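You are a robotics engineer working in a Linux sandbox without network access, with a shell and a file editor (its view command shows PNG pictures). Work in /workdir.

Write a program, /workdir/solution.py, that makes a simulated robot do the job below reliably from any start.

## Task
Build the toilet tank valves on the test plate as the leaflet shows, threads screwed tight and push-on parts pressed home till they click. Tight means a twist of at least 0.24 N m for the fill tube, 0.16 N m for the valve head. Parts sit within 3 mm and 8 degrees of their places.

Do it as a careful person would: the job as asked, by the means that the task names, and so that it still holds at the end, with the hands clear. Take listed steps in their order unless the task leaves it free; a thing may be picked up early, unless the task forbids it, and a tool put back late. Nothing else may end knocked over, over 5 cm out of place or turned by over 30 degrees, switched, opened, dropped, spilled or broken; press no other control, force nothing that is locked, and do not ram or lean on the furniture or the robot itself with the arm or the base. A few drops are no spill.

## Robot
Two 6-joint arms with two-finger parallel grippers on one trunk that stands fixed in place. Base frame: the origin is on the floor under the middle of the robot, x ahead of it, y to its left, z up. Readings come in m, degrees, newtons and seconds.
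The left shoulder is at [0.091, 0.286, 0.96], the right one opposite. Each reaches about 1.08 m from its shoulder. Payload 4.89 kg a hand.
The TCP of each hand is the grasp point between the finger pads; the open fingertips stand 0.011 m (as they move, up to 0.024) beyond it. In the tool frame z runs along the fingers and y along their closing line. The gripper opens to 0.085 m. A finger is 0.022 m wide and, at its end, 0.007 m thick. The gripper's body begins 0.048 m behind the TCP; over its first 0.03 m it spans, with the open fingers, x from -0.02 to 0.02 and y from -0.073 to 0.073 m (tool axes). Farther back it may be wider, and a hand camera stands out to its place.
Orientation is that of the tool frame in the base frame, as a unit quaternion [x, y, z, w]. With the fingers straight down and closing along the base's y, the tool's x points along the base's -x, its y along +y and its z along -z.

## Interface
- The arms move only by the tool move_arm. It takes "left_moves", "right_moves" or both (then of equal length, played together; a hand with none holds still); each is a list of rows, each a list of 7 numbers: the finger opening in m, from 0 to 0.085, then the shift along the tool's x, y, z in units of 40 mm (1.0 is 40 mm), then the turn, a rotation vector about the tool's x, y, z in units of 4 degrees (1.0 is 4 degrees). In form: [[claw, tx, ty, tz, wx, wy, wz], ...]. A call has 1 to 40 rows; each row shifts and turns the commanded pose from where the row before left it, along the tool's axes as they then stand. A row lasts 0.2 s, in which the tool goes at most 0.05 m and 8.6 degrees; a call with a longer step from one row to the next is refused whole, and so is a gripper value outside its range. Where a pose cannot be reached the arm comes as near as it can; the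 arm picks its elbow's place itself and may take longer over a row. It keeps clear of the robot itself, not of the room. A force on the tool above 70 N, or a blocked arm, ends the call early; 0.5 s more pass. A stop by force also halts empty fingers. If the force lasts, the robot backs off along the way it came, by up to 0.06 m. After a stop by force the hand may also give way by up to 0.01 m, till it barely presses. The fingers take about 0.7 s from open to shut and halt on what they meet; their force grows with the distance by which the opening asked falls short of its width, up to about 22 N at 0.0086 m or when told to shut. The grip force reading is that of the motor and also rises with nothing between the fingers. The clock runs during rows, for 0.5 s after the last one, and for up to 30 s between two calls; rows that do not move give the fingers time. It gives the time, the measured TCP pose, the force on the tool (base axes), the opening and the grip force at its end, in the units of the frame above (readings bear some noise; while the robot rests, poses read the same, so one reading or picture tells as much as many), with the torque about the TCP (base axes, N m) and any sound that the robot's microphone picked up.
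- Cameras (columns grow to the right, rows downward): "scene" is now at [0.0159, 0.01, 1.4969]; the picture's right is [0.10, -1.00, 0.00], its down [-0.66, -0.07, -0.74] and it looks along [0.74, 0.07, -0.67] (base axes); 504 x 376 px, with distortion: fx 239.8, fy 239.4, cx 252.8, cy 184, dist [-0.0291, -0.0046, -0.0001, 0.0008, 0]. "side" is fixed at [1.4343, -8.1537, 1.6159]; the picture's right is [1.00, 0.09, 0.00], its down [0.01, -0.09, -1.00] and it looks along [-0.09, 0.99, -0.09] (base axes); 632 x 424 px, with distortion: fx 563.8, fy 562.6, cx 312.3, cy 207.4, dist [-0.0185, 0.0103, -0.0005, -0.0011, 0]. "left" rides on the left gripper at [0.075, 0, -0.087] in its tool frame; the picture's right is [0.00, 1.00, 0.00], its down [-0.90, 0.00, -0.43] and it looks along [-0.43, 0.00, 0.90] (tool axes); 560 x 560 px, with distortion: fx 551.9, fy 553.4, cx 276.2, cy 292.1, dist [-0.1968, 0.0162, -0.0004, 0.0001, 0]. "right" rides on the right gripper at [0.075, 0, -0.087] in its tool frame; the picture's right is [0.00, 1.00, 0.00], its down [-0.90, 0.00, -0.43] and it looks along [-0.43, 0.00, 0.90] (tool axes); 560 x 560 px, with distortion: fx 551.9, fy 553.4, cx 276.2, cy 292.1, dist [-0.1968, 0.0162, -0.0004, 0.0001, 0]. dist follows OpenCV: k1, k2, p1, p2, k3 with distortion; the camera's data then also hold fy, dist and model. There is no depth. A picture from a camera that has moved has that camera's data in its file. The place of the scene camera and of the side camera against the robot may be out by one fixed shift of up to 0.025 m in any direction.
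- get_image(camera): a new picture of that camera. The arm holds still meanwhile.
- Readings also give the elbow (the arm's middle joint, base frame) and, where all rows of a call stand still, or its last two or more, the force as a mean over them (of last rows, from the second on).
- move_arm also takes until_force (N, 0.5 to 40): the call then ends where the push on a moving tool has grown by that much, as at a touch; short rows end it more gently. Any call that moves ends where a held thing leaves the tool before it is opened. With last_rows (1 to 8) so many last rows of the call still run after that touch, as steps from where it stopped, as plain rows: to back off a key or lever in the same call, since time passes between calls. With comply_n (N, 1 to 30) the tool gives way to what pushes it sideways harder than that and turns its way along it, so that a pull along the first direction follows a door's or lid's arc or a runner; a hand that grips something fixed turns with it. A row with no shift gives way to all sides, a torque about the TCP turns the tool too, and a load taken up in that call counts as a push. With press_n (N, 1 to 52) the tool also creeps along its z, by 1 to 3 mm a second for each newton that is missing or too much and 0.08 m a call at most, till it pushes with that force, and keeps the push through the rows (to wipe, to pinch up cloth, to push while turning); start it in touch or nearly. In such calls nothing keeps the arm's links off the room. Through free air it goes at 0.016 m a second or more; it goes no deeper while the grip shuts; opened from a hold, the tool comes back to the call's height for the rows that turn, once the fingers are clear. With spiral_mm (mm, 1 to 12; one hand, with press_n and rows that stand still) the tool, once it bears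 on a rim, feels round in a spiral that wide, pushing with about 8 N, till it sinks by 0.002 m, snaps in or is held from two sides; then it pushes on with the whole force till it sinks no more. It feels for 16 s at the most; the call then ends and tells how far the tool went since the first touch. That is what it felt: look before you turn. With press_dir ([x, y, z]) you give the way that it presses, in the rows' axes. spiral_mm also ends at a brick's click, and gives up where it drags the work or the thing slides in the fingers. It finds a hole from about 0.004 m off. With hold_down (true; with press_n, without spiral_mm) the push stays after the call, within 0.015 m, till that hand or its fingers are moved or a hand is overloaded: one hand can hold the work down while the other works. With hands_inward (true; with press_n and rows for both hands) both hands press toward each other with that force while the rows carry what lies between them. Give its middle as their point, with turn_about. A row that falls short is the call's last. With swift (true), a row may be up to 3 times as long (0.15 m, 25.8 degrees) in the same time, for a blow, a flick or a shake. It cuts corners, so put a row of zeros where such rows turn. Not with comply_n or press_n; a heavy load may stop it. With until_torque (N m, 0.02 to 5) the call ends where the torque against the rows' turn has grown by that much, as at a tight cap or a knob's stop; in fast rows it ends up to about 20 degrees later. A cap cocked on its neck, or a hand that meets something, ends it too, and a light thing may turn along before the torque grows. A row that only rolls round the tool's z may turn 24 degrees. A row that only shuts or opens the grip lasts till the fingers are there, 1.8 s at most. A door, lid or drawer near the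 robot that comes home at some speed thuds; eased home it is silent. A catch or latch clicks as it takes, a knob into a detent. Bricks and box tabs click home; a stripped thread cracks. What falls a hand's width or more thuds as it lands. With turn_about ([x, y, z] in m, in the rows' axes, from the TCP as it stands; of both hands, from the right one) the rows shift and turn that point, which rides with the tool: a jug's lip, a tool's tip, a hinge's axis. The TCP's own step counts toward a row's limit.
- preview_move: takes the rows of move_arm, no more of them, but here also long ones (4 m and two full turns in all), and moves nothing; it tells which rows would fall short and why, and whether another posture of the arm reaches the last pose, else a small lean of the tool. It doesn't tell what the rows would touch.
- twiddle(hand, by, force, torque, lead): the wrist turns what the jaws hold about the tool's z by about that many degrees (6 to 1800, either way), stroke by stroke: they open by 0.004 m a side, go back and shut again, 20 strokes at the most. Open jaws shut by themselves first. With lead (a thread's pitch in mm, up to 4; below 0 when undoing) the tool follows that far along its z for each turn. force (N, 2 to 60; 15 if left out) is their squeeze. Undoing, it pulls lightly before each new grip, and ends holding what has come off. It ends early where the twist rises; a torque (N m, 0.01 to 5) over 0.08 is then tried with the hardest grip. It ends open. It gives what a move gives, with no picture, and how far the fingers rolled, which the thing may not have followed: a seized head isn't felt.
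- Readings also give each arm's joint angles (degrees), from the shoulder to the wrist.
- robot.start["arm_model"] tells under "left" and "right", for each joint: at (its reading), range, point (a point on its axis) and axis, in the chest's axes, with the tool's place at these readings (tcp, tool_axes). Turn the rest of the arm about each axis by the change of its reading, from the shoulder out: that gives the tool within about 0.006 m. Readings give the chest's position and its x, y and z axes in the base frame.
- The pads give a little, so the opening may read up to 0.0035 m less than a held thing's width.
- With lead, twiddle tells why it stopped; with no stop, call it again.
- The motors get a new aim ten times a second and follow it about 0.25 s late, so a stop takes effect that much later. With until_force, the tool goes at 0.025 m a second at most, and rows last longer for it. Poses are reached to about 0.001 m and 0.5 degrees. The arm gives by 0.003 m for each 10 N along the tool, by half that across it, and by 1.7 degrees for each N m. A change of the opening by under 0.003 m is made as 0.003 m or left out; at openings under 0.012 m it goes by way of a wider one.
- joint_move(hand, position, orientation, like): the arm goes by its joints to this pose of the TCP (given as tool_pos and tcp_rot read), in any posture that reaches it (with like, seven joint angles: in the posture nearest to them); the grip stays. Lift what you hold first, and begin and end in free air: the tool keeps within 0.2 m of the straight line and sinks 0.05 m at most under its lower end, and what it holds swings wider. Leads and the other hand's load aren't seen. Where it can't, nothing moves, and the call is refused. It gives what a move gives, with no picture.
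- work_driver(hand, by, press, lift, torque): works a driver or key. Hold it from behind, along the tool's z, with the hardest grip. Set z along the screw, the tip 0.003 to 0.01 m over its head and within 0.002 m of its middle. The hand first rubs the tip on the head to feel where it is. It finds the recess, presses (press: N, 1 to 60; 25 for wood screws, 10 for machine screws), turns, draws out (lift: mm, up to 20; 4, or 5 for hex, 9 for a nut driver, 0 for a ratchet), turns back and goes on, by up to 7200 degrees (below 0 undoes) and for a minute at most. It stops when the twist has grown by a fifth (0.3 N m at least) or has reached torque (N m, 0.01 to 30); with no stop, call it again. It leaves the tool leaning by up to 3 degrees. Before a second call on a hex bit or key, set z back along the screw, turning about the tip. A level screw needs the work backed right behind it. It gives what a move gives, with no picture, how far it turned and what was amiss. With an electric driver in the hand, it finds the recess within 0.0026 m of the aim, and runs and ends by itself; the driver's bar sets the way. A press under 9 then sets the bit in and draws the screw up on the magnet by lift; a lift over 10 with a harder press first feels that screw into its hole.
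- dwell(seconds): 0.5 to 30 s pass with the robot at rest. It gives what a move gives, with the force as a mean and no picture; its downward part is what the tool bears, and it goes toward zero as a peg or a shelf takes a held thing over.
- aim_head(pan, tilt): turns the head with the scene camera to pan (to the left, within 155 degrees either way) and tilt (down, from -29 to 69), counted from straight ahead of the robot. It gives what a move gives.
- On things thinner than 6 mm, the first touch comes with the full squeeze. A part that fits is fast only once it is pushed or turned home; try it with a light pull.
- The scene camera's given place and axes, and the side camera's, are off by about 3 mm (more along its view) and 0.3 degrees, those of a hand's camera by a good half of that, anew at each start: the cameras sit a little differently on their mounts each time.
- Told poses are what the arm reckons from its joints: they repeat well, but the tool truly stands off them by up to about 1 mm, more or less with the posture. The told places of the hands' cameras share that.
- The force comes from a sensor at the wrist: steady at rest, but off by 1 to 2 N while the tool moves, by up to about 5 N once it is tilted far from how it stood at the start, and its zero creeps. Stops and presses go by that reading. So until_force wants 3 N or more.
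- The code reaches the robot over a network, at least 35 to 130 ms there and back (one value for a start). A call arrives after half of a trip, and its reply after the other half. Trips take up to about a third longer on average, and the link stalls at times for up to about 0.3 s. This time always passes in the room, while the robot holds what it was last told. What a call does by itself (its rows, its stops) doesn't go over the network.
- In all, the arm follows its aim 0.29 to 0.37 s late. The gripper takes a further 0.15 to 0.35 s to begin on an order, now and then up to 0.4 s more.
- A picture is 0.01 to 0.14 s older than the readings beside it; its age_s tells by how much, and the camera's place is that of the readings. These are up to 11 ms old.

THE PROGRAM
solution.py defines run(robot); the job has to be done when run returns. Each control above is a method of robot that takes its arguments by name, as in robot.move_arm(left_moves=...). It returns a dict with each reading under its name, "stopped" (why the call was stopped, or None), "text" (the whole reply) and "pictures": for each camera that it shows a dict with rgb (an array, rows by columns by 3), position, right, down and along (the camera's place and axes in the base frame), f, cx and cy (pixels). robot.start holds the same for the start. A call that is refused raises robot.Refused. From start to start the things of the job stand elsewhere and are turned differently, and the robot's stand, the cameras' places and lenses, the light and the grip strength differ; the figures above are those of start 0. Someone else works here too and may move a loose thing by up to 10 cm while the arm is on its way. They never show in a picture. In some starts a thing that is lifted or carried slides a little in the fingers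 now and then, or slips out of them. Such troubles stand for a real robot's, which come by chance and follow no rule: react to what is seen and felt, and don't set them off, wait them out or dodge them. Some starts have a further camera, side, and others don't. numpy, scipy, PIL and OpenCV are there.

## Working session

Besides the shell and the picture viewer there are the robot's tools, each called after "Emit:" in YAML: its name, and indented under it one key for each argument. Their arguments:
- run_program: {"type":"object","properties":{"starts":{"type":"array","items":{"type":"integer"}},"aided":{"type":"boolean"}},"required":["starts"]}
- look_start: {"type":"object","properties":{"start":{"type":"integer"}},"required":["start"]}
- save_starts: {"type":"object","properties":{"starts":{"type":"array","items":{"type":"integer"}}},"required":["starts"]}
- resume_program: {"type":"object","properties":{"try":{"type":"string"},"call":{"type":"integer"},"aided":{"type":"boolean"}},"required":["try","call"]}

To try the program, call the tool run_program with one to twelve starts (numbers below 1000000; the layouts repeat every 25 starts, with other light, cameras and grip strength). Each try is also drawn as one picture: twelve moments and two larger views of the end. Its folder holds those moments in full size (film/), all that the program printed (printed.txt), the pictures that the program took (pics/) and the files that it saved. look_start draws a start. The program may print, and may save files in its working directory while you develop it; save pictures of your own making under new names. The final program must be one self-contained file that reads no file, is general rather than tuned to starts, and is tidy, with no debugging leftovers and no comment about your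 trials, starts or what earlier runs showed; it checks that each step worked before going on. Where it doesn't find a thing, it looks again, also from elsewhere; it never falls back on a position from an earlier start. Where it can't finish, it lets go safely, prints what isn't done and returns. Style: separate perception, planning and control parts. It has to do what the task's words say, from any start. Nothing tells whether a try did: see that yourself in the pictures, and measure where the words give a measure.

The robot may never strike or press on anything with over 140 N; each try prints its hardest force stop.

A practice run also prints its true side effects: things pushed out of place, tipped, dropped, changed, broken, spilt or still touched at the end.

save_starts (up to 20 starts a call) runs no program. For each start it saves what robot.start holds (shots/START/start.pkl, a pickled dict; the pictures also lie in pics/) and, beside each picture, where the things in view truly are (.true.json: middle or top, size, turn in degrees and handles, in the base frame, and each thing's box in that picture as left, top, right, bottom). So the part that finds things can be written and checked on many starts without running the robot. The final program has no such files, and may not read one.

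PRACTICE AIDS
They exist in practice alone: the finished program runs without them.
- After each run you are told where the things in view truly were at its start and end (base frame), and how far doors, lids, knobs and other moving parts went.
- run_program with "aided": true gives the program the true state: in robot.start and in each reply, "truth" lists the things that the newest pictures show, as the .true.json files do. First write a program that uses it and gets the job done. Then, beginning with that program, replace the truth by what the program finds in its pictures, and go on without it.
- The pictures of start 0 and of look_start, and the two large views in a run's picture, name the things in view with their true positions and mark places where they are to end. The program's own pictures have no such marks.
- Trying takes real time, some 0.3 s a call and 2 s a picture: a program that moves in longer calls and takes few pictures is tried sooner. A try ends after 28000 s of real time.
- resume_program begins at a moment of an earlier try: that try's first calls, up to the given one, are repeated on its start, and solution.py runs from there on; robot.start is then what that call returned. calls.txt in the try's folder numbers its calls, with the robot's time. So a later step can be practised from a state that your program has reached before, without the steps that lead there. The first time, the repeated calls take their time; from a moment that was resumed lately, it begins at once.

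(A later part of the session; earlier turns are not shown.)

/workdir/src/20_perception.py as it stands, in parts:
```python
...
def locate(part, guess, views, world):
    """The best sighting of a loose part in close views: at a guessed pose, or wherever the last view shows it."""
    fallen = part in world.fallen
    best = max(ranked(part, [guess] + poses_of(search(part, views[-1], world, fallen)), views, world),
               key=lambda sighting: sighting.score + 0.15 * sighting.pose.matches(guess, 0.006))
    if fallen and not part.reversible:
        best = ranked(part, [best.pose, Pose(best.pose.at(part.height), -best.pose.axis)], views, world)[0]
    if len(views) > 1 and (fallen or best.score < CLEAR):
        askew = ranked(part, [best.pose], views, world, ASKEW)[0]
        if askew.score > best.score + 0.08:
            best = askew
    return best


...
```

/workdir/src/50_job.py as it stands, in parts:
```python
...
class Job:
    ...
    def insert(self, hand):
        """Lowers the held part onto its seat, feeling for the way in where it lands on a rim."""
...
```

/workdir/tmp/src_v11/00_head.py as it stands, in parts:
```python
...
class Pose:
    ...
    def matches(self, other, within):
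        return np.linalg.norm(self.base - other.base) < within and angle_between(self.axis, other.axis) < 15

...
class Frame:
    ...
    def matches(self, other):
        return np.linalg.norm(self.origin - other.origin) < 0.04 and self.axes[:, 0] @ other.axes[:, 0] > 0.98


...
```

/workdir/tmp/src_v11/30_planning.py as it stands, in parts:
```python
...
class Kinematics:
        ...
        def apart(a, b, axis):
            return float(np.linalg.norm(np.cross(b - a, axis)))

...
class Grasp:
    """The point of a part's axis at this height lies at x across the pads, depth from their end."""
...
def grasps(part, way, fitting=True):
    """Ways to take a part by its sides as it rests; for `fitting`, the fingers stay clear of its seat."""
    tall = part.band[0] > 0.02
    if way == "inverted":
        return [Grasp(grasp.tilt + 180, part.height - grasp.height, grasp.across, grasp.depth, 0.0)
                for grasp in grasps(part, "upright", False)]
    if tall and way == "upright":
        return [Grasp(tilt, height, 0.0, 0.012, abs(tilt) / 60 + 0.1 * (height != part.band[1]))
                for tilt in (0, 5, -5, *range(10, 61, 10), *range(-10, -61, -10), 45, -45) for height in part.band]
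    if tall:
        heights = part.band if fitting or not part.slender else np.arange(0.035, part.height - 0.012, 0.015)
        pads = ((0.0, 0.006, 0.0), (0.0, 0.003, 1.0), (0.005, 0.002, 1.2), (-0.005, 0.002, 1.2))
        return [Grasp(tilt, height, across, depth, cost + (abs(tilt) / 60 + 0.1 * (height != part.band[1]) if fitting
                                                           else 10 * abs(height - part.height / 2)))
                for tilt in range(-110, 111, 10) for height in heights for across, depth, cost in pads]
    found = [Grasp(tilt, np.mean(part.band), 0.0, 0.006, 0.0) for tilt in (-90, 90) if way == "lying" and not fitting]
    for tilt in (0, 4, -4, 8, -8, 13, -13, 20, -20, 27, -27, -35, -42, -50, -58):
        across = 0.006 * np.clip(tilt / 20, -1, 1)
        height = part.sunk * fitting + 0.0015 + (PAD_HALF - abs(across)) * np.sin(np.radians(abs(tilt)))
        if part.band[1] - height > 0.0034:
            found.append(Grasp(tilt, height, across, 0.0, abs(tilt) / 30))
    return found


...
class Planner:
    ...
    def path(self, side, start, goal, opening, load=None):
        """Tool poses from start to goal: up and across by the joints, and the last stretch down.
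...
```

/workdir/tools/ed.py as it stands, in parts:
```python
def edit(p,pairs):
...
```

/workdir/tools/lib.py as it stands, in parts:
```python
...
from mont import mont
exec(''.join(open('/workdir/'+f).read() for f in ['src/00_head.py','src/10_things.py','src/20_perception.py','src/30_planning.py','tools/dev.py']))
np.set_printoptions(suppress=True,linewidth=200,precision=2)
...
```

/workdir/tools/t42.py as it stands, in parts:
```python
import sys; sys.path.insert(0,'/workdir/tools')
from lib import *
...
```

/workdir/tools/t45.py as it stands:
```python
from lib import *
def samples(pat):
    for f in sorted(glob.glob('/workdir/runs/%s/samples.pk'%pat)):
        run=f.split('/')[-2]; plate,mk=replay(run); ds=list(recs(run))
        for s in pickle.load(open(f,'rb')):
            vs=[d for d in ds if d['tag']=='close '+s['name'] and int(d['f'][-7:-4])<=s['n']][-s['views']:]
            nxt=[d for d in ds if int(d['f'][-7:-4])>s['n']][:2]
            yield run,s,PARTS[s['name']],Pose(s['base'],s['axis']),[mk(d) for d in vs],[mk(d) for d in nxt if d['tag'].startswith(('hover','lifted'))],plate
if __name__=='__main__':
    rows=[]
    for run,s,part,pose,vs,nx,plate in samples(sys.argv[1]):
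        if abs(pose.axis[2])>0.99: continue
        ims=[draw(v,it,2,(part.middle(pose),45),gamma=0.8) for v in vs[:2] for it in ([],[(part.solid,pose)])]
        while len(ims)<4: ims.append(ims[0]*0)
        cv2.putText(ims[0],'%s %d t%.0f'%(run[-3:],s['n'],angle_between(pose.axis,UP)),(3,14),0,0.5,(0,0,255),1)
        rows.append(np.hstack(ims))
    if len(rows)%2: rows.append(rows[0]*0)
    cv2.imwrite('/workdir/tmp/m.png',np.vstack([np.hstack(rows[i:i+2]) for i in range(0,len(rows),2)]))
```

```bash
cd /workdir; cat src/40_control.py src/50_job.py
```

```text
# ======================================================================================
# Control
# ======================================================================================

class Hand:
    """One hand: turns tool poses into rows, and keeps its readings and what it holds."""

    def __init__(self, robot, side, planner):
        self.robot, self.side, self.planner = robot, side, planner
        self.reading = robot.start
        self.opening = WIDEST               # the opening asked for
        self.clear_opening = WIDEST         # the opening at which the fingers are clear of what they last took
        self.mount = None                   # its camera's true place in the frame of the told one
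        self.offset = np.zeros(3)           # what its told places lack to agree with the other hand's
        self.part = self.hold = None        # what it holds, and that part's pose in the tool's frame
        self.clicked = False                # whether a click was heard since this was last cleared

    @property
    def tool(self):
        return Frame(self.reading[self.side + "_tool_pos"] + self.offset,
                     Rotation.from_quat(self.reading[self.side + "_tcp_rot"]).as_matrix())

    @property
    def width(self):
        return self.reading[self.side + "_width"]

    def grips(self, part):
        """Whether the fingers bear on something as wide as a part."""
        return (self.reading[self.side + "_gripper_force"] > 2
                and part.width - 0.010 < self.width < 2 * part.radius + 0.004)

    def _call(self, control, **arguments):
        """Calls a control of the robot and tells why it was stopped, if it was."""
        try:
            self.reading = getattr(self.robot, control)(**arguments)
        except self.robot.Refused as refusal:
            raise Trouble("the robot refused a move: %s" % refusal) from None
        self.clicked |= bool(re.search(r"heard:.*(snap|click)", self.reading["text"]))
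        return self.reading["stopped"]

    def _rows(self, start, goal, step):
        turn = Rotation.from_matrix(start.axes.T @ goal.axes).as_rotvec()
        count = int(np.ceil(max(np.linalg.norm(goal.origin - start.origin) / step,
                                np.degrees(np.linalg.norm(turn)) / 8, 1)))
        shift = start.inner(goal.origin) / count
        return [[float(value) for value in (self.opening, *shift @ rotation(turn * i / count) / 0.04,
                                            *np.degrees(turn) / count / 4)] for i in range(count)]

    def follow(self, legs, wait=0, **options):
        """Goes straight from one to the next of (tool pose, length of a row), then waits some rows."""
        poses = [self.tool] + [goal for goal, _ in legs]
        rows = [row for start, (goal, step) in zip(poses, legs) for row in self._rows(start, goal, step)]
        rows += [[float(self.opening)] + [0.0] * 6] * wait
        for first in range(0, len(rows), 40):
            stopped = self._call("move_arm", **{self.side + "_moves": rows[first:first + 40]}, **options)
            if stopped:
                return stopped
        return None

    def line(self, goal, step=0.01, **options):
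        return self.follow([(goal, step)], **options)

    def travel(self, goal, within=0.012):
        """Goes to a tool pose by a free way, and feels its way down the last stretch."""
        load = None if self.part is None else part_spheres(self.part, self.hold)
        for _ in range(3):
            way, descent = self.planner.path(self.side, self.tool, goal, max(self.width, self.opening), load)
            stopped = self.follow([(tool, 0.04) for tool in way], wait=1)
            if descent and not stopped:
                stopped = self.follow([(tool, 0.04) for tool in descent], until_force=8)
            if self.part is not None and not self.grips(self.part):
                raise Trouble("it left the fingers")
            if self.blocked(stopped):
                raise Trouble("the %s hand met something: %s" % (self.side, stopped))
            if not stopped and np.linalg.norm(self.tool.origin - goal.origin) < within:
                return
        raise OutOfReach("the %s hand fell short of where it was sent" % self.side)

    @staticmethod
    def blocked(stopped):
        """Whether a call was stopped by something in the way; a soft part that works in the fingers also stops it."""
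        return bool(stopped) and "left the tool" not in stopped

    def rise(self, by, step=0.012, **options):
        return self.line(self.planner.arms[self.side].within_reach(self.tool.shifted(by * UP)), step, **options)

    def grip(self, opening):
        self.opening = opening
        if self.follow([], wait=1):
            self.follow([], wait=4)

    def release(self, opening):
        self.grip(opening)
        self.part = self.hold = None

    def press(self, force, rows=5, **options):
        """Pushes straight down with a force."""
        return self.follow([], wait=rows, press_n=force, press_dir=[float(v) for v in -UP @ self.tool.axes], **options)

    def feel_for_seat(self):
        """Feels round with the held part; tells whether it ended between the walls of a seat."""
        return "held from two sides" in (self.press(8, spiral_mm=5) or "")

    def twiddle(self, by, torque, lead):
        """Turns what is between the jaws; tells whether the twist rose to the torque."""
        stopped = self._call("twiddle", hand=self.side, by=by, force=20, torque=torque, lead=lead)
        self.opening = min(self.width, WIDEST)
        return "rose to the torque" in (stopped or "")

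    def view(self, picture=None):
        picture = picture or self.robot.get_image(camera=self.side)["pictures"][self.side]
        return View(dict(picture, position=picture["position"] + self.offset), self.tool, self.width, self.mount)


# ======================================================================================
# The job
# ======================================================================================

ATTEMPTS = 10               # carries that one part may take
THREAD_PITCH = 2            # mm
THREAD_LENGTH = 0.006       # a part rests this much over its place before it is screwed down


class Job:
    """Finds the things, then fetches, fits and checks one part after the other."""

    def __init__(self, robot):
        self.planner = Planner(robot.start)
        self.hands = {side: Hand(robot, side, self.planner) for side in SIDES}
        self.first_views = [hand.view(robot.start["pictures"][side]) for side, hand in self.hands.items()]
        self.busy = None
        self.world = None
        self.attempts = Counter()
        self.doubted = None     # the pose at which a part last failed to show from right above

    # ---- looking

    def use(self, side):
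        """A hand to work with; the other one gets out of its way."""
        for other in self.hands.values():
            if other.side != side:
                self.park(other)
        self.busy = self.hands[side]
        return self.busy

    def park(self, hand):
        rest = self.planner.resting(hand.side)
        if np.linalg.norm(hand.tool.origin - rest.origin) > 0.015:
            hand.travel(rest)

    def look(self, target, distance, earlier=(), **wishes):
        """A view of a point, from another direction than the earlier views."""
        side, tool = self.planner.viewpoint(target, distance, busy=self.busy and self.busy.side,
                                            unlike=[view.camera.axes[:, 2] for view in earlier], **wishes)
        hand = self.use(side)
        hand.opening = WIDEST
        hand.travel(tool, within=0.06)
        return hand.view()

    def looks(self, targets, distance, **wishes):
        """Views of those points that a hand can look at, one by one."""
        for target in targets:
            try:
                yield self.look(target, distance, **wishes)
            except OutOfReach:
                continue

    def find_fixture(self):
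        """Finds the plate: for certain in one view, or at the same place in two."""
        hunches = []
        for view in chain(self.first_views, self.looks(self.planner.search_targets(), 0.52)):
            plate, score = find_plate(view)
            if score > FAINT:
                hunches.append((score, plate))
                alike = [(merit, other) for merit, other in hunches if plate.matches(other)]
                score, plate = max(alike, key=lambda hunch: hunch[0])
                if score > (SEEN if len(alike) > 1 else CERTAIN):
                    self.world = self.planner.world = World(plate)
                    return
        raise Trouble("the test plate was not found")

    def calibrate(self, side):
        """From views all round: the plate as a hand has it, and how the camera sits on that hand."""
        plate, views, merit = self.world.plate, [], CERTAIN if self.world.calibrated else SEEN
        while len(views) < 7:
            views.append(self.look(plate.origin, 0.27, views, sides=(side,), ignore=("plate", *STATION_Y)))
            if merit < CERTAIN:
                closer, score = find_plate(views[-1])
                if score > merit and plate.matches(closer):
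                    plate, merit = closer, score
            if len(views) >= 4:
                plate, mount, score = calibrate(views, plate)
                if score > (CLEAR if len(views) < 7 else SEEN):
                    return plate, mount
        raise Trouble("the %s camera does not show the plate clearly" % side)

    def survey(self):
        """Finds the plate, brings both hands' cameras into agreement on it, and charts the bench."""
        self.find_fixture()
        world, left, right = self.world, self.hands["left"], self.hands["right"]
        world.plate, right.mount = self.calibrate("right")
        world.calibrated = True
        plate, left.mount = self.calibrate("left")
        left.offset = world.plate.origin - plate.origin
        views = list(self.looks(self.planner.survey_targets(), 0.46))
        world.leaflet = find_leaflet(views, world.plate)
        if world.leaflet is None:
            views += self.looks(self.planner.survey_targets(), 0.46, pitch=45)
            world.leaflet = find_leaflet(views, world.plate)
        doubtful = chart(views, world)
        world.rack, world.surveyed = find_rack(world), True
        for part, hunches in doubtful.items():
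            with suppress(Missing):
                self.find(part, chain(hunches, self.guesses(part, world.plate.origin)))
        world.rack = world.rack or find_rack(world)

    def guesses(self, part, near):
        """Poses that a part may have: the one it had, then what shows around a point, then all over the bench."""
        world = self.world
        if part in world.poses:
            yield world.poses[part]
        targets = [near] + sorted(self.planner.survey_targets(), key=lambda at: np.linalg.norm(at - near))
        for pitch, distance in ((15, 0.40), (40, 0.36)):
            for view in self.looks(targets, distance, pitch=pitch):
                notice(view, world)
                found = search(part, view, world, anyhow=True)[:2]
                if showing([view], part, world.place_of(part)):
                    found.append(seated_pose(part, [view], world))
                for sighting in best_first(found):
                    if sighting.score > (FAINT if pitch < 40 else HUNCH):
                        if sighting.pose.way != part.laid_out:
                            world.fallen.add(part)
                        yield sighting.pose

    def inspect(self, part, pose):
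        """The sighting of a loose part at or near a pose, and the close views that it rests on."""
        world, tried, views = self.world, [], []
        best, wary = Sighting(pose, 0.0), part in world.fallen or self.attempts[part] != 1
        with suppress(OutOfReach):
            while len(views) < 3 and len(tried) - len(views) < 2:
                world.poses[part] = best.pose
                tried.append(self.look(part.middle(best.pose), 0.27, tried, ignore=(part.name,)))
                del world.poses[part]
                notice(tried[-1], world)
                sighting = locate(part, best.pose, views + tried[-1:], world)
                if sighting.score > FAINT:
                    best, views = sighting, views + tried[-1:]
                    if sighting.score > CLEAR and (len(views) > 1 or not wary):
                        break
        world.poses.pop(part, None)
        confirmed = len(views) > 1 or (best.score > CLEAR and not wary)
        return Sighting(best.pose, best.score if confirmed else 0.0), views

    def find(self, part, guesses):
        """Follows up guesses till a part is seen for sure, or else takes the best; gives the close views of it."""
        known, tried, best, best_views = self.world.poses.get(part), [], Sighting(None, 0.0), []
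        for pose in guesses:
            if sum(pose.matches(other, 0.01) for other in tried) < 2:
                tried.append(pose)
                sighting, views = self.inspect(part, pose)
                if sighting.score > best.score:
                    best, best_views = sighting, views
                expected = part not in self.world.fallen or known and best.pose and best.pose.matches(known, 0.015)
                if best.score > (GOOD if expected else CLEAR):
                    break
        if best.score < SEEN:
            raise Missing("the %s was not found" % part.name)
        self.world.poses[part] = best.pose
        return best_views

    # ---- handling

    def check_hold(self, hand):
        """Makes sure that the hand still has its part, and measures how the part sits in the fingers."""
        if not hand.grips(hand.part):
            raise Trouble("it left the fingers")
        sighting = held_pose(hand.part, hand.hold, hand.view())
        if sighting.score < FAINT:
            raise Trouble("it does not sit in the fingers as it should")
        hand.hold = sighting.pose

    def approach(self, hand, part, transfer, views):
        """Goes over a part and sees that it is still there; gives the tool pose to grasp it."""
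        world, hold = self.world, transfer.grasp.hold(part)
        pose, cover = world.poses[part], others(world, part)

        def grasping():
            return self.planner.eased(part, transfer, tool_for(hold, pose, transfer.axes))

        def over(by):
            tool = grasping()
            return self.planner.arms[hand.side].within_reach(tool.shifted((part.top(pose) + by - tool.origin[2]) * UP))

        hand.opening = hand.clear_opening = transfer.opening
        hand.travel(over(0.04))
        view = hand.view()
        if showing([view], part, pose) and (self.doubted is None or part.apart(self.doubted, pose) > 0.003):
            sighting = refine(part, pose, [view], cover)
            if sighting.score < FAINT or part.apart(sighting.pose, pose) > 0.004:
                self.doubted = pose
                raise Trouble("it is no longer where it was")
            pose = world.poses[part] = refine(part, pose, views + [view], cover).pose
        hand.line(over(0.03))
        return grasping()

    def take(self, part, transfer, views):
        """Grasps a part and lifts it clear."""
        world, hand = self.world, self.use(transfer.side)
        tool = self.approach(hand, part, transfer, views)
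        hand.follow([(tool.shifted(0.004 * UP), 0.005), (tool, 0.002)], until_force=6)
        if np.linalg.norm(hand.tool.origin - tool.origin) > 0.004:
            raise Trouble("the fingers met something on their way down")
        hand.grip(part.width - 0.0075 if part.soft else 0.0)
        if not hand.grips(part):
            raise Trouble("the fingers did not close on it")
        pose, lift = world.poses[part], 0.03
        hold = hand.tool.relate(pose)
        hold.base[1] -= (hold.at(transfer.grasp.height))[1]
        if world.on_seat(part, pose):
            lift = max(lift, world.station(part.station, part.entry + 0.01).base[2] - pose.base[2])
        if hand.blocked(hand.rise(lift, 0.005, until_force=12)):
            raise Trouble("it does not come away")
        hand.part, hand.hold = part, hold
        del world.poses[part]
        self.check_hold(hand)
        return hand

    def bring(self, hand, spot, rise):
        """Carries the held part over a spot (None: its place); gives the tool pose and the opening to let go with."""
        goal = spot or self.world.place_of(hand.part)
        for _ in range(3):
            axes, opening = self.planner.placing(hand.side, hand.part, hand.hold, spot)
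            hand.travel(tool_for(hand.hold, goal.raised(rise), axes))
            self.check_hold(hand)
            if angle_between(axes @ hand.hold.axis, goal.axis) < 4:
                return tool_for(hand.hold, goal, axes), opening
        raise Trouble("it keeps turning in the fingers")

    def put_down(self, hand, spot):
        """Sets the held part down on the bench."""
        part = hand.part
        tool, opening = self.bring(hand, spot, 0.025)
        hand.follow([(tool.shifted(0.004 * UP), 0.005), (tool.shifted(-0.010 * UP), 0.002)], until_force=4)
        if not hand.grips(part):
            raise Trouble("it left the fingers")
        hand.release(opening)
        self.world.poses[part] = spot
        hand.rise(0.06)

    def insert(self, hand):
        """Lowers the held part onto its seat, feeling for the way in where it lands on a rim."""
        part, place = hand.part, self.world.place_of(hand.part)
        rest = THREAD_LENGTH * bool(part.twist)

        def height():
            return hand.tool.carry(hand.hold).base[2] - place.base[2]

        walled = 0
        for attempt in range(5):
            if attempt == 3 and part.soft:
                hand.grip(hand.opening + 0.003)     # squeezed out of round, it may not fit
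            elif attempt:
                walled += hand.feel_for_seat()
            legs = [(height() - 0.010, 0.002), (rest + 0.004, 0.005), (rest - 0.008, 0.002)]
            hand.follow([(hand.tool.shifted((to - height()) * UP), step) for to, step in legs
                         if rest - 0.009 < to < height()], until_force=4)
            if not hand.grips(part):
                raise Trouble("it left the fingers")
            if hand.clicked or height() < rest + part.leeway * (2 if walled >= 2 else 1):
                return
        raise Trouble("it does not go onto its seat")

    def seat(self, hand):
        """Puts the held part on its seat; tells whether it has clicked home there."""
        part, entry = hand.part, hand.part.entry - hand.part.home
        tool, opening = self.bring(hand, None, entry + 0.010)
        hand.line(tool.shifted((entry + 0.005) * UP), 0.004)
        hand.clicked = False
        self.insert(hand)
        for force in (15, 21):
            if part.clicks and not hand.clicked:
                hand.press(force)
        hand.release(opening)
        self.world.poses[part] = self.world.place_of(part).raised(THREAD_LENGTH * bool(part.twist))
        hand.rise(0.05)
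        return hand.clicked

    def push_home(self, part):
        """Presses on a part's top with the fingertips till it clicks."""
        opening = 0.014 if part is OVERFLOW else 0.0
        side, tool = self.planner.from_above(self.world.place_of(part).at(part.height + 0.020), opening)
        hand = self.use(side)
        hand.opening = opening
        hand.travel(tool)
        hand.clicked = False
        hand.line(tool.shifted(-0.027 * UP), 0.002, until_force=4)
        for force in (22, 30, 38):
            if not hand.clicked:
                hand.press(force)
        hand.rise(0.04)
        if not hand.clicked:
            raise Trouble("it did not click")

    def screw(self, part):
        """Turns a part down its thread till the twist has risen to its torque."""
        rest = self.world.place_of(part).raised(THREAD_LENGTH)
        grip = part.band[1] - 0.005 if part.slender else part.band[0] + 0.002
        side, tool = self.planner.from_above(rest.at(grip), part.width)
        hand = self.use(side)
        hand.opening = open_width(part)
        hand.travel(tool)
        hand.line(tool)
        if not any(hand.twiddle(720, part.twist, THREAD_PITCH) for _ in range(3)):
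            raise Trouble("it did not come tight")
        hand.rise(0.05)

    def sits(self, part, within=0.003):
        """Looks whether a part sits at its place."""
        world, views, place = self.world, [], self.world.place_of(part)
        while len(views) < 3:
            views.append(self.look(part.middle(place), 0.25, views, pitch=40, ignore=self.planner.supports(part)))
            sighting = max((seated_pose(part, views[first:], world) for first in {0, len(views) - 1}),
                           key=lambda sighting: sighting.score)
            if sighting.score > (SEEN if len(views) < 3 else FAINT):
                world.poses[part] = sighting.pose
                if np.linalg.norm(sighting.pose.base - place.base) < within:
                    return True
        return False

    def free_hand(self):
        """Lets the busy hand put down or let go of what it has, and back off."""
        hand, world, part = self.busy, self.world, self.busy.part
        if part is not None and hand.grips(part):
            hand.rise(0.02)
            with suppress(Trouble):
                self.put_down(hand, self.planner.spare_spot(hand.side, part, hand.hold, hand.tool.origin))
                return
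        if part is not None:
            world.fallen.add(part)
            if hand.grips(part):
                hand.line(hand.tool.shifted((world.bench_z - hand.tool.origin[2]) * UP), 0.005, until_force=4)
        hand.release(max(hand.opening, hand.clear_opening))
        hand.rise(0.06)

    def make_room(self, part):
        """Moves a loose part that keeps the fingers from a part out of the way."""
        for other in self.planner.hindrances(part):
            views = self.find(other, self.guesses(other, self.world.poses[part].base))
            transfer = self.planner.transfer(other, aside=True)
            if transfer:
                self.put_down(self.take(other, transfer, views), transfer.spot)
                return
        raise OutOfReach("no hand has room to take it")

    def carry(self, part, near):
        """Finds a part and takes it one step on: to a handier spot, or to its place, where it is made fast."""
        world, clicked = self.world, False
        views = self.find(part, self.guesses(part, near))
        pose, fallen = world.poses[part], part in world.fallen
        if part is CAP and fallen and not world.on_seat(part, pose) and not self.sits(VALVE_SEAL):
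            world.fallen.add(world.fitted.pop())        # the falling cap has knocked the seal out of its recess
            return
        if not (world.entered(part, pose) and (fallen or part.twist)):
            transfer = self.planner.transfer(part)
            if transfer is None:
                self.make_room(part)
                return
            hand = self.take(part, transfer, views)
            if transfer.spot:
                self.put_down(hand, transfer.spot)
                return
            clicked = self.seat(hand)
            if part.clicks and not clicked and not self.sits(part, within=0.005):
                raise Trouble("it has not stayed on its seat")
        world.fallen.discard(part)
        if part.clicks and not clicked:
            self.push_home(part)
        if part.twist:
            self.screw(part)
        if not self.sits(part):
            raise Trouble("it does not sit at its place")
        world.fitted.append(part)

    def build(self):
        """Fits the parts in their order, with new attempts after trouble."""
        world, near = self.world, self.world.plate.origin
        while len(world.fitted) < len(LEAFLET_ORDER):
            part = LEAFLET_ORDER[len(world.fitted)]
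            self.attempts[part] += 1
            if self.attempts[part] > ATTEMPTS:
                raise Trouble("the %s could not be fitted" % part.name)
            try:
                self.carry(part, world.poses[part].base if part in world.poses else near)
            except Missing:
                raise
            except Trouble as trouble:
                print("%s: %s" % (part.name, trouble))
                near = self.busy.tool.origin * (1, 1, 0) + world.bench_z * UP
                self.free_hand()

    def clear_hands(self):
        for hand in sorted(self.hands.values(), key=lambda hand: hand is not self.busy):
            with suppress(Trouble):
                self.park(hand)


def run(robot):
    job = Job(robot)
    try:
        job.survey()
        job.build()
    except Trouble as trouble:
        done = job.world.fitted if job.world else ()
        print("Stopped: %s." % trouble)
        print("Not fitted: %s." % ", ".join(part.name for part in LEAFLET_ORDER if part not in done))
    job.clear_hands()
```

```bash
cd /workdir; cat tools/t53.py tools/t54.py; cat tools/stage_toss.py
```

```text
from t45 import *
for run,s,part,pose,vs,nx,plate in samples('042_start234'):
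    if s['n']!=79: continue
    w=true_world(start_truth(109)); w.plate=plate; w.poses.pop(KNOB); w.fallen.add(KNOB)
    def f(x): return ('%.2f'%x.score,'t%.0f'%angle_between(x.pose.axis,UP),np.round(plate.inner(x.pose.base)*1e3).tolist())
    for v in vs: print([f(x) for x in search(KNOB,v,w,True)[:4]])
    true=Pose(plate.outer([0.0009,0.3147,-0.026]))
    print([f(judge(KNOB,true,u,w)) for u in (vs[:1],vs[1:],vs)],[f(refine(KNOB,true,u)) for u in (vs[:1],vs[1:],vs)])
    print(f(locate(KNOB,pose,vs,w)))
    cv2.imwrite('/workdir/tmp/m.png',np.hstack([draw(v,[(KNOB.solid,true)],1) for v in vs]))
# share of resting poses of a small part for which the planner has a carry
from lib import *
rng=np.random.default_rng(1); part=PARTS[sys.argv[1]]; tilt=float(sys.argv[2]); ok=[]; t0=time.time()
for k in range(int(sys.argv[3])):
    s=100+k%25; st=pickle.load(open(f'/workdir/shots/{s}/start.pkl','rb')); T={}
    for j in range(s%25,180,25):
        if os.path.exists(f'/workdir/shots/{j}'): T.update(start_truth(j))
    w=true_world(T); P=Planner(st); P.world=w; i=LEAFLET_ORDER.index(part); w.fitted=list(LEAFLET_ORDER[:i])
    for p in w.fitted: w.poses[p]=w.place_of(p)
    del w.poses[part]; table=prism_table(obstacles(w),('bench',))
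    while True:
        at=w.plate.outer([rng.uniform(-0.22,0.2),rng.uniform(-0.45,0.4),-PLATE_HEIGHT+part.solid.clearance(tilt)])
        if gaps(at[None],0.0,table)>part.solid.reach+0.012: break
    hd=rng.uniform(0,360); ax=level(hd)*np.sin(np.radians(tilt))+UP*np.cos(np.radians(tilt)); w.poses[part]=Pose(at-ax*part.height/2,ax)
    t=P.transfer(part); ok.append(t is not None)
    if t is None: print('none',np.round(w.plate.inner(at)*1e3),'hd %.0f'%((hd-heading_of(w.plate.axes[:,0]))%360))
print(part.name,tilt,np.mean(ok),'%.0fs'%(time.time()-t0))

# ---- staged: small parts are let go over the bench again and again, and found again
def _toss(j,part,hand,rng):
    w=j.world; table=prism_table(obstacles(w),('bench',))
    for _ in range(300):
        at=w.plate.outer([rng.uniform(-0.06,0.06),rng.uniform(-0.38,0.38),-PLATE_HEIGHT+0.01])
        if gaps(at[None],0.0,table)<0.06: continue
        axes=tool_axes(rng.uniform(-120,120),rng.uniform(-45,45)); goal=Frame(at+UP*rng.uniform(0.08,0.14),axes)
        if j.planner.room(hand.side,goal.origin[None],axes[None],WIDEST)[1][0]>0.025: break
    hand.travel(goal); hand.release(min(part.width+0.02,WIDEST)); hand.follow([],wait=8); hand.rise(0.05)
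    w.fallen.add(part); return at
def _build(j):
    w=j.world; rng=np.random.default_rng(int(abs(_S['r'].start['right_tool_pos'][0])*1e4)); near={}; lost=set(); out=[]
    for k in range(14):
        part=KNOB
        if part in lost: continue
        try:
            views=j.find(part,j.guesses(part,near.get(part,w.plate.origin))); pose=w.poses[part]; t=_S['r'].now.get(part.name)
            out.append(dict(name=part.name,base=pose.base,axis=pose.axis,truth=t,n=_S['r'].n,views=len(views),fallen=part in w.fallen))
            _pk.dump(out,open('samples.pk','wb'))
            if t:
                off=angle_between(pose.axis,true_pose(t,part).axis)
                log('SAMPLE',part.name,'true tilt',t['tilt'],'found %.0f off %.0f'%(angle_between(pose.axis,UP),off))
                if abs(t['tilt']-angle_between(pose.axis,UP))>15: print('WRONG',part.name,t['tilt'],'%.0f'%angle_between(pose.axis,UP))
            tr=j.planner.transfer(part,aside=True) or j.planner.transfer(part)
            if tr is None: lost.add(part); log('NO GRASP',part.name); continue
            near[part]=_toss(j,part,j.take(part,tr,views),rng)
        except Missing: lost.add(part); print('LOST',part.name,_S['r'].truth.get(part.name,{}).get('centre'))
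        except Trouble as e:
            print(part.name,e); near[part]=j.busy.tool.origin*(1,1,0)+w.bench_z*UP; j.free_hand()
Job.build=_build
```

```bash
cd /workdir; cp -r src tmp/src_v11b; cat > tmp/e1.py <<'E'
import sys; sys.path.insert(0,'/workdir/tools')
from ed import edit
edit('src/20_perception.py',[("0.15 * sighting.pose.matches(guess, 0.006))","0.15 * (part.apart(sighting.pose, guess) < 0.015))")])
edit('src/30_planning.py',[('''    found = [Grasp(tilt, np.mean(part.band), 0.0, 0.006, 0.0) for tilt in (-90, 90) if way == "lying" and not fitting]
''','''    found = [Grasp(sign * tilt, np.mean(part.band), 0.0, 0.006, (tilt - 90) / 60)
             for tilt in (90, 110, 130) for sign in (-1, 1) if way == "lying" and not fitting]
''')])
E
python tmp/e1.py; tools/build.sh >/dev/null; python tools/t53.py; (OMP_NUM_THREADS=1 python tools/t54.py 'stop knob' 131 40 & OMP_NUM_THREADS=1 python tools/t54.py 'stop knob' 90 40; wait)
```

```text
[('1.00', 't9', [-3.0, 314.0, -18.0]), ('0.89', 't43', [2.0, 315.0, -18.0]), ('0.87', 't65', [2.0, 315.0, -13.0]), ('0.84', 't15', [-4.0, 314.0, -21.0])]
[('0.92', 't0', [-0.0, 315.0, -26.0]), ('0.76', 't180', [-1.0, 317.0, -8.0]), ('0.67', 't151', [-3.0, 320.0, -6.0]), ('0.48', 't90', [6.0, 313.0, -12.0])]
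[('0.81', 't0', [-0.0, 315.0, -26.0]), ('0.92', 't0', [-0.0, 315.0, -26.0]), ('0.82', 't0', [-0.0, 315.0, -26.0])] [('0.81', 't0', [-0.0, 315.0, -26.0]), ('0.92', 't0', [-0.0, 315.0, -26.0]), ('0.82', 't0', [-0.0, 315.0, -26.0])]
('0.82', 't0', [-0.0, 315.0, -26.0])
none [ 85. 106. -12.] hd 155
none [144.  87. -12.] hd 292
stop knob 90.0 0.95 23s
none [ 84.  10. -12.] hd 100
none [ 85. 106. -12.] hd 155
none [144.  87. -12.] hd 292
stop knob 131.0 0.925 46s
```

```bash
cd /workdir; (OMP_NUM_THREADS=1 bash -c "python tools/t54.py 'stop knob' 180 30; python tools/t54.py 'valve cap' 180 20; python tools/t54.py 'valve head' 90 20; python tools/t54.py 'valve head' 180 20" & OMP_NUM_THREADS=1 python tools/dry.py 'range(100,113)'; wait) 2>&1 | tail -50
```

```text
100 10s carries 11 dist 4.81 high 1.71 least 16 []
101 14s carries 11 dist 5.00 high 1.95 least 15 []
none [ 85. 106. -17.] hd 155
stop knob 180.0 0.9666666666666667 35s
102 13s carries 11 dist 4.62 high 1.87 least 18 []
103 14s carries 11 dist 4.65 high 1.91 least 20 []
valve cap 180.0 1.0 32s
104 19s carries 12 dist 5.79 high 1.94 least 20 []
105 11s carries 11 dist 5.33 high 2.36 least 23 []
valve head 90.0 1.0 20s
106 15s carries 11 dist 4.34 high 1.89 least 15 []
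valve head 180.0 1.0 35s
107 30s carries 12 dist 4.98 high 1.97 least -1 []
108 20s carries 12 dist 5.17 high 1.59 least 17 []
109 15s carries 11 dist 5.17 high 2.12 least 20 []
110 13s carries 11 dist 4.58 high 1.67 least 18 []
111 14s carries 11 dist 5.22 high 2.03 least 21 []
112 13s carries 11 dist 5.06 high 1.71 least 20 []
shank gasket     [12.5  8.6  0.   0. ]
fill tube        [37.1 22.2  2.8  0.2]
float cup        [17.9 13.7  8.6  0.9]
valve head       [17.5 11.9  7.1  0.3]
valve seal       [18.9 12.9  8.7  3.6]
valve cap        [23.5 15.3 10.   5.3]
flush seal       [11.7  6.7  0.   0. ]
guide post       [20.4 10.8  0.   0. ]
flush canister   [14.1 10.8  6.9  0. ]
stop knob        [16.8 11.7  7.9  0. ]
overflow tube    [21.9 13.5  0.   0. ]
all [212.5 138.1  52.1  10.3]
```

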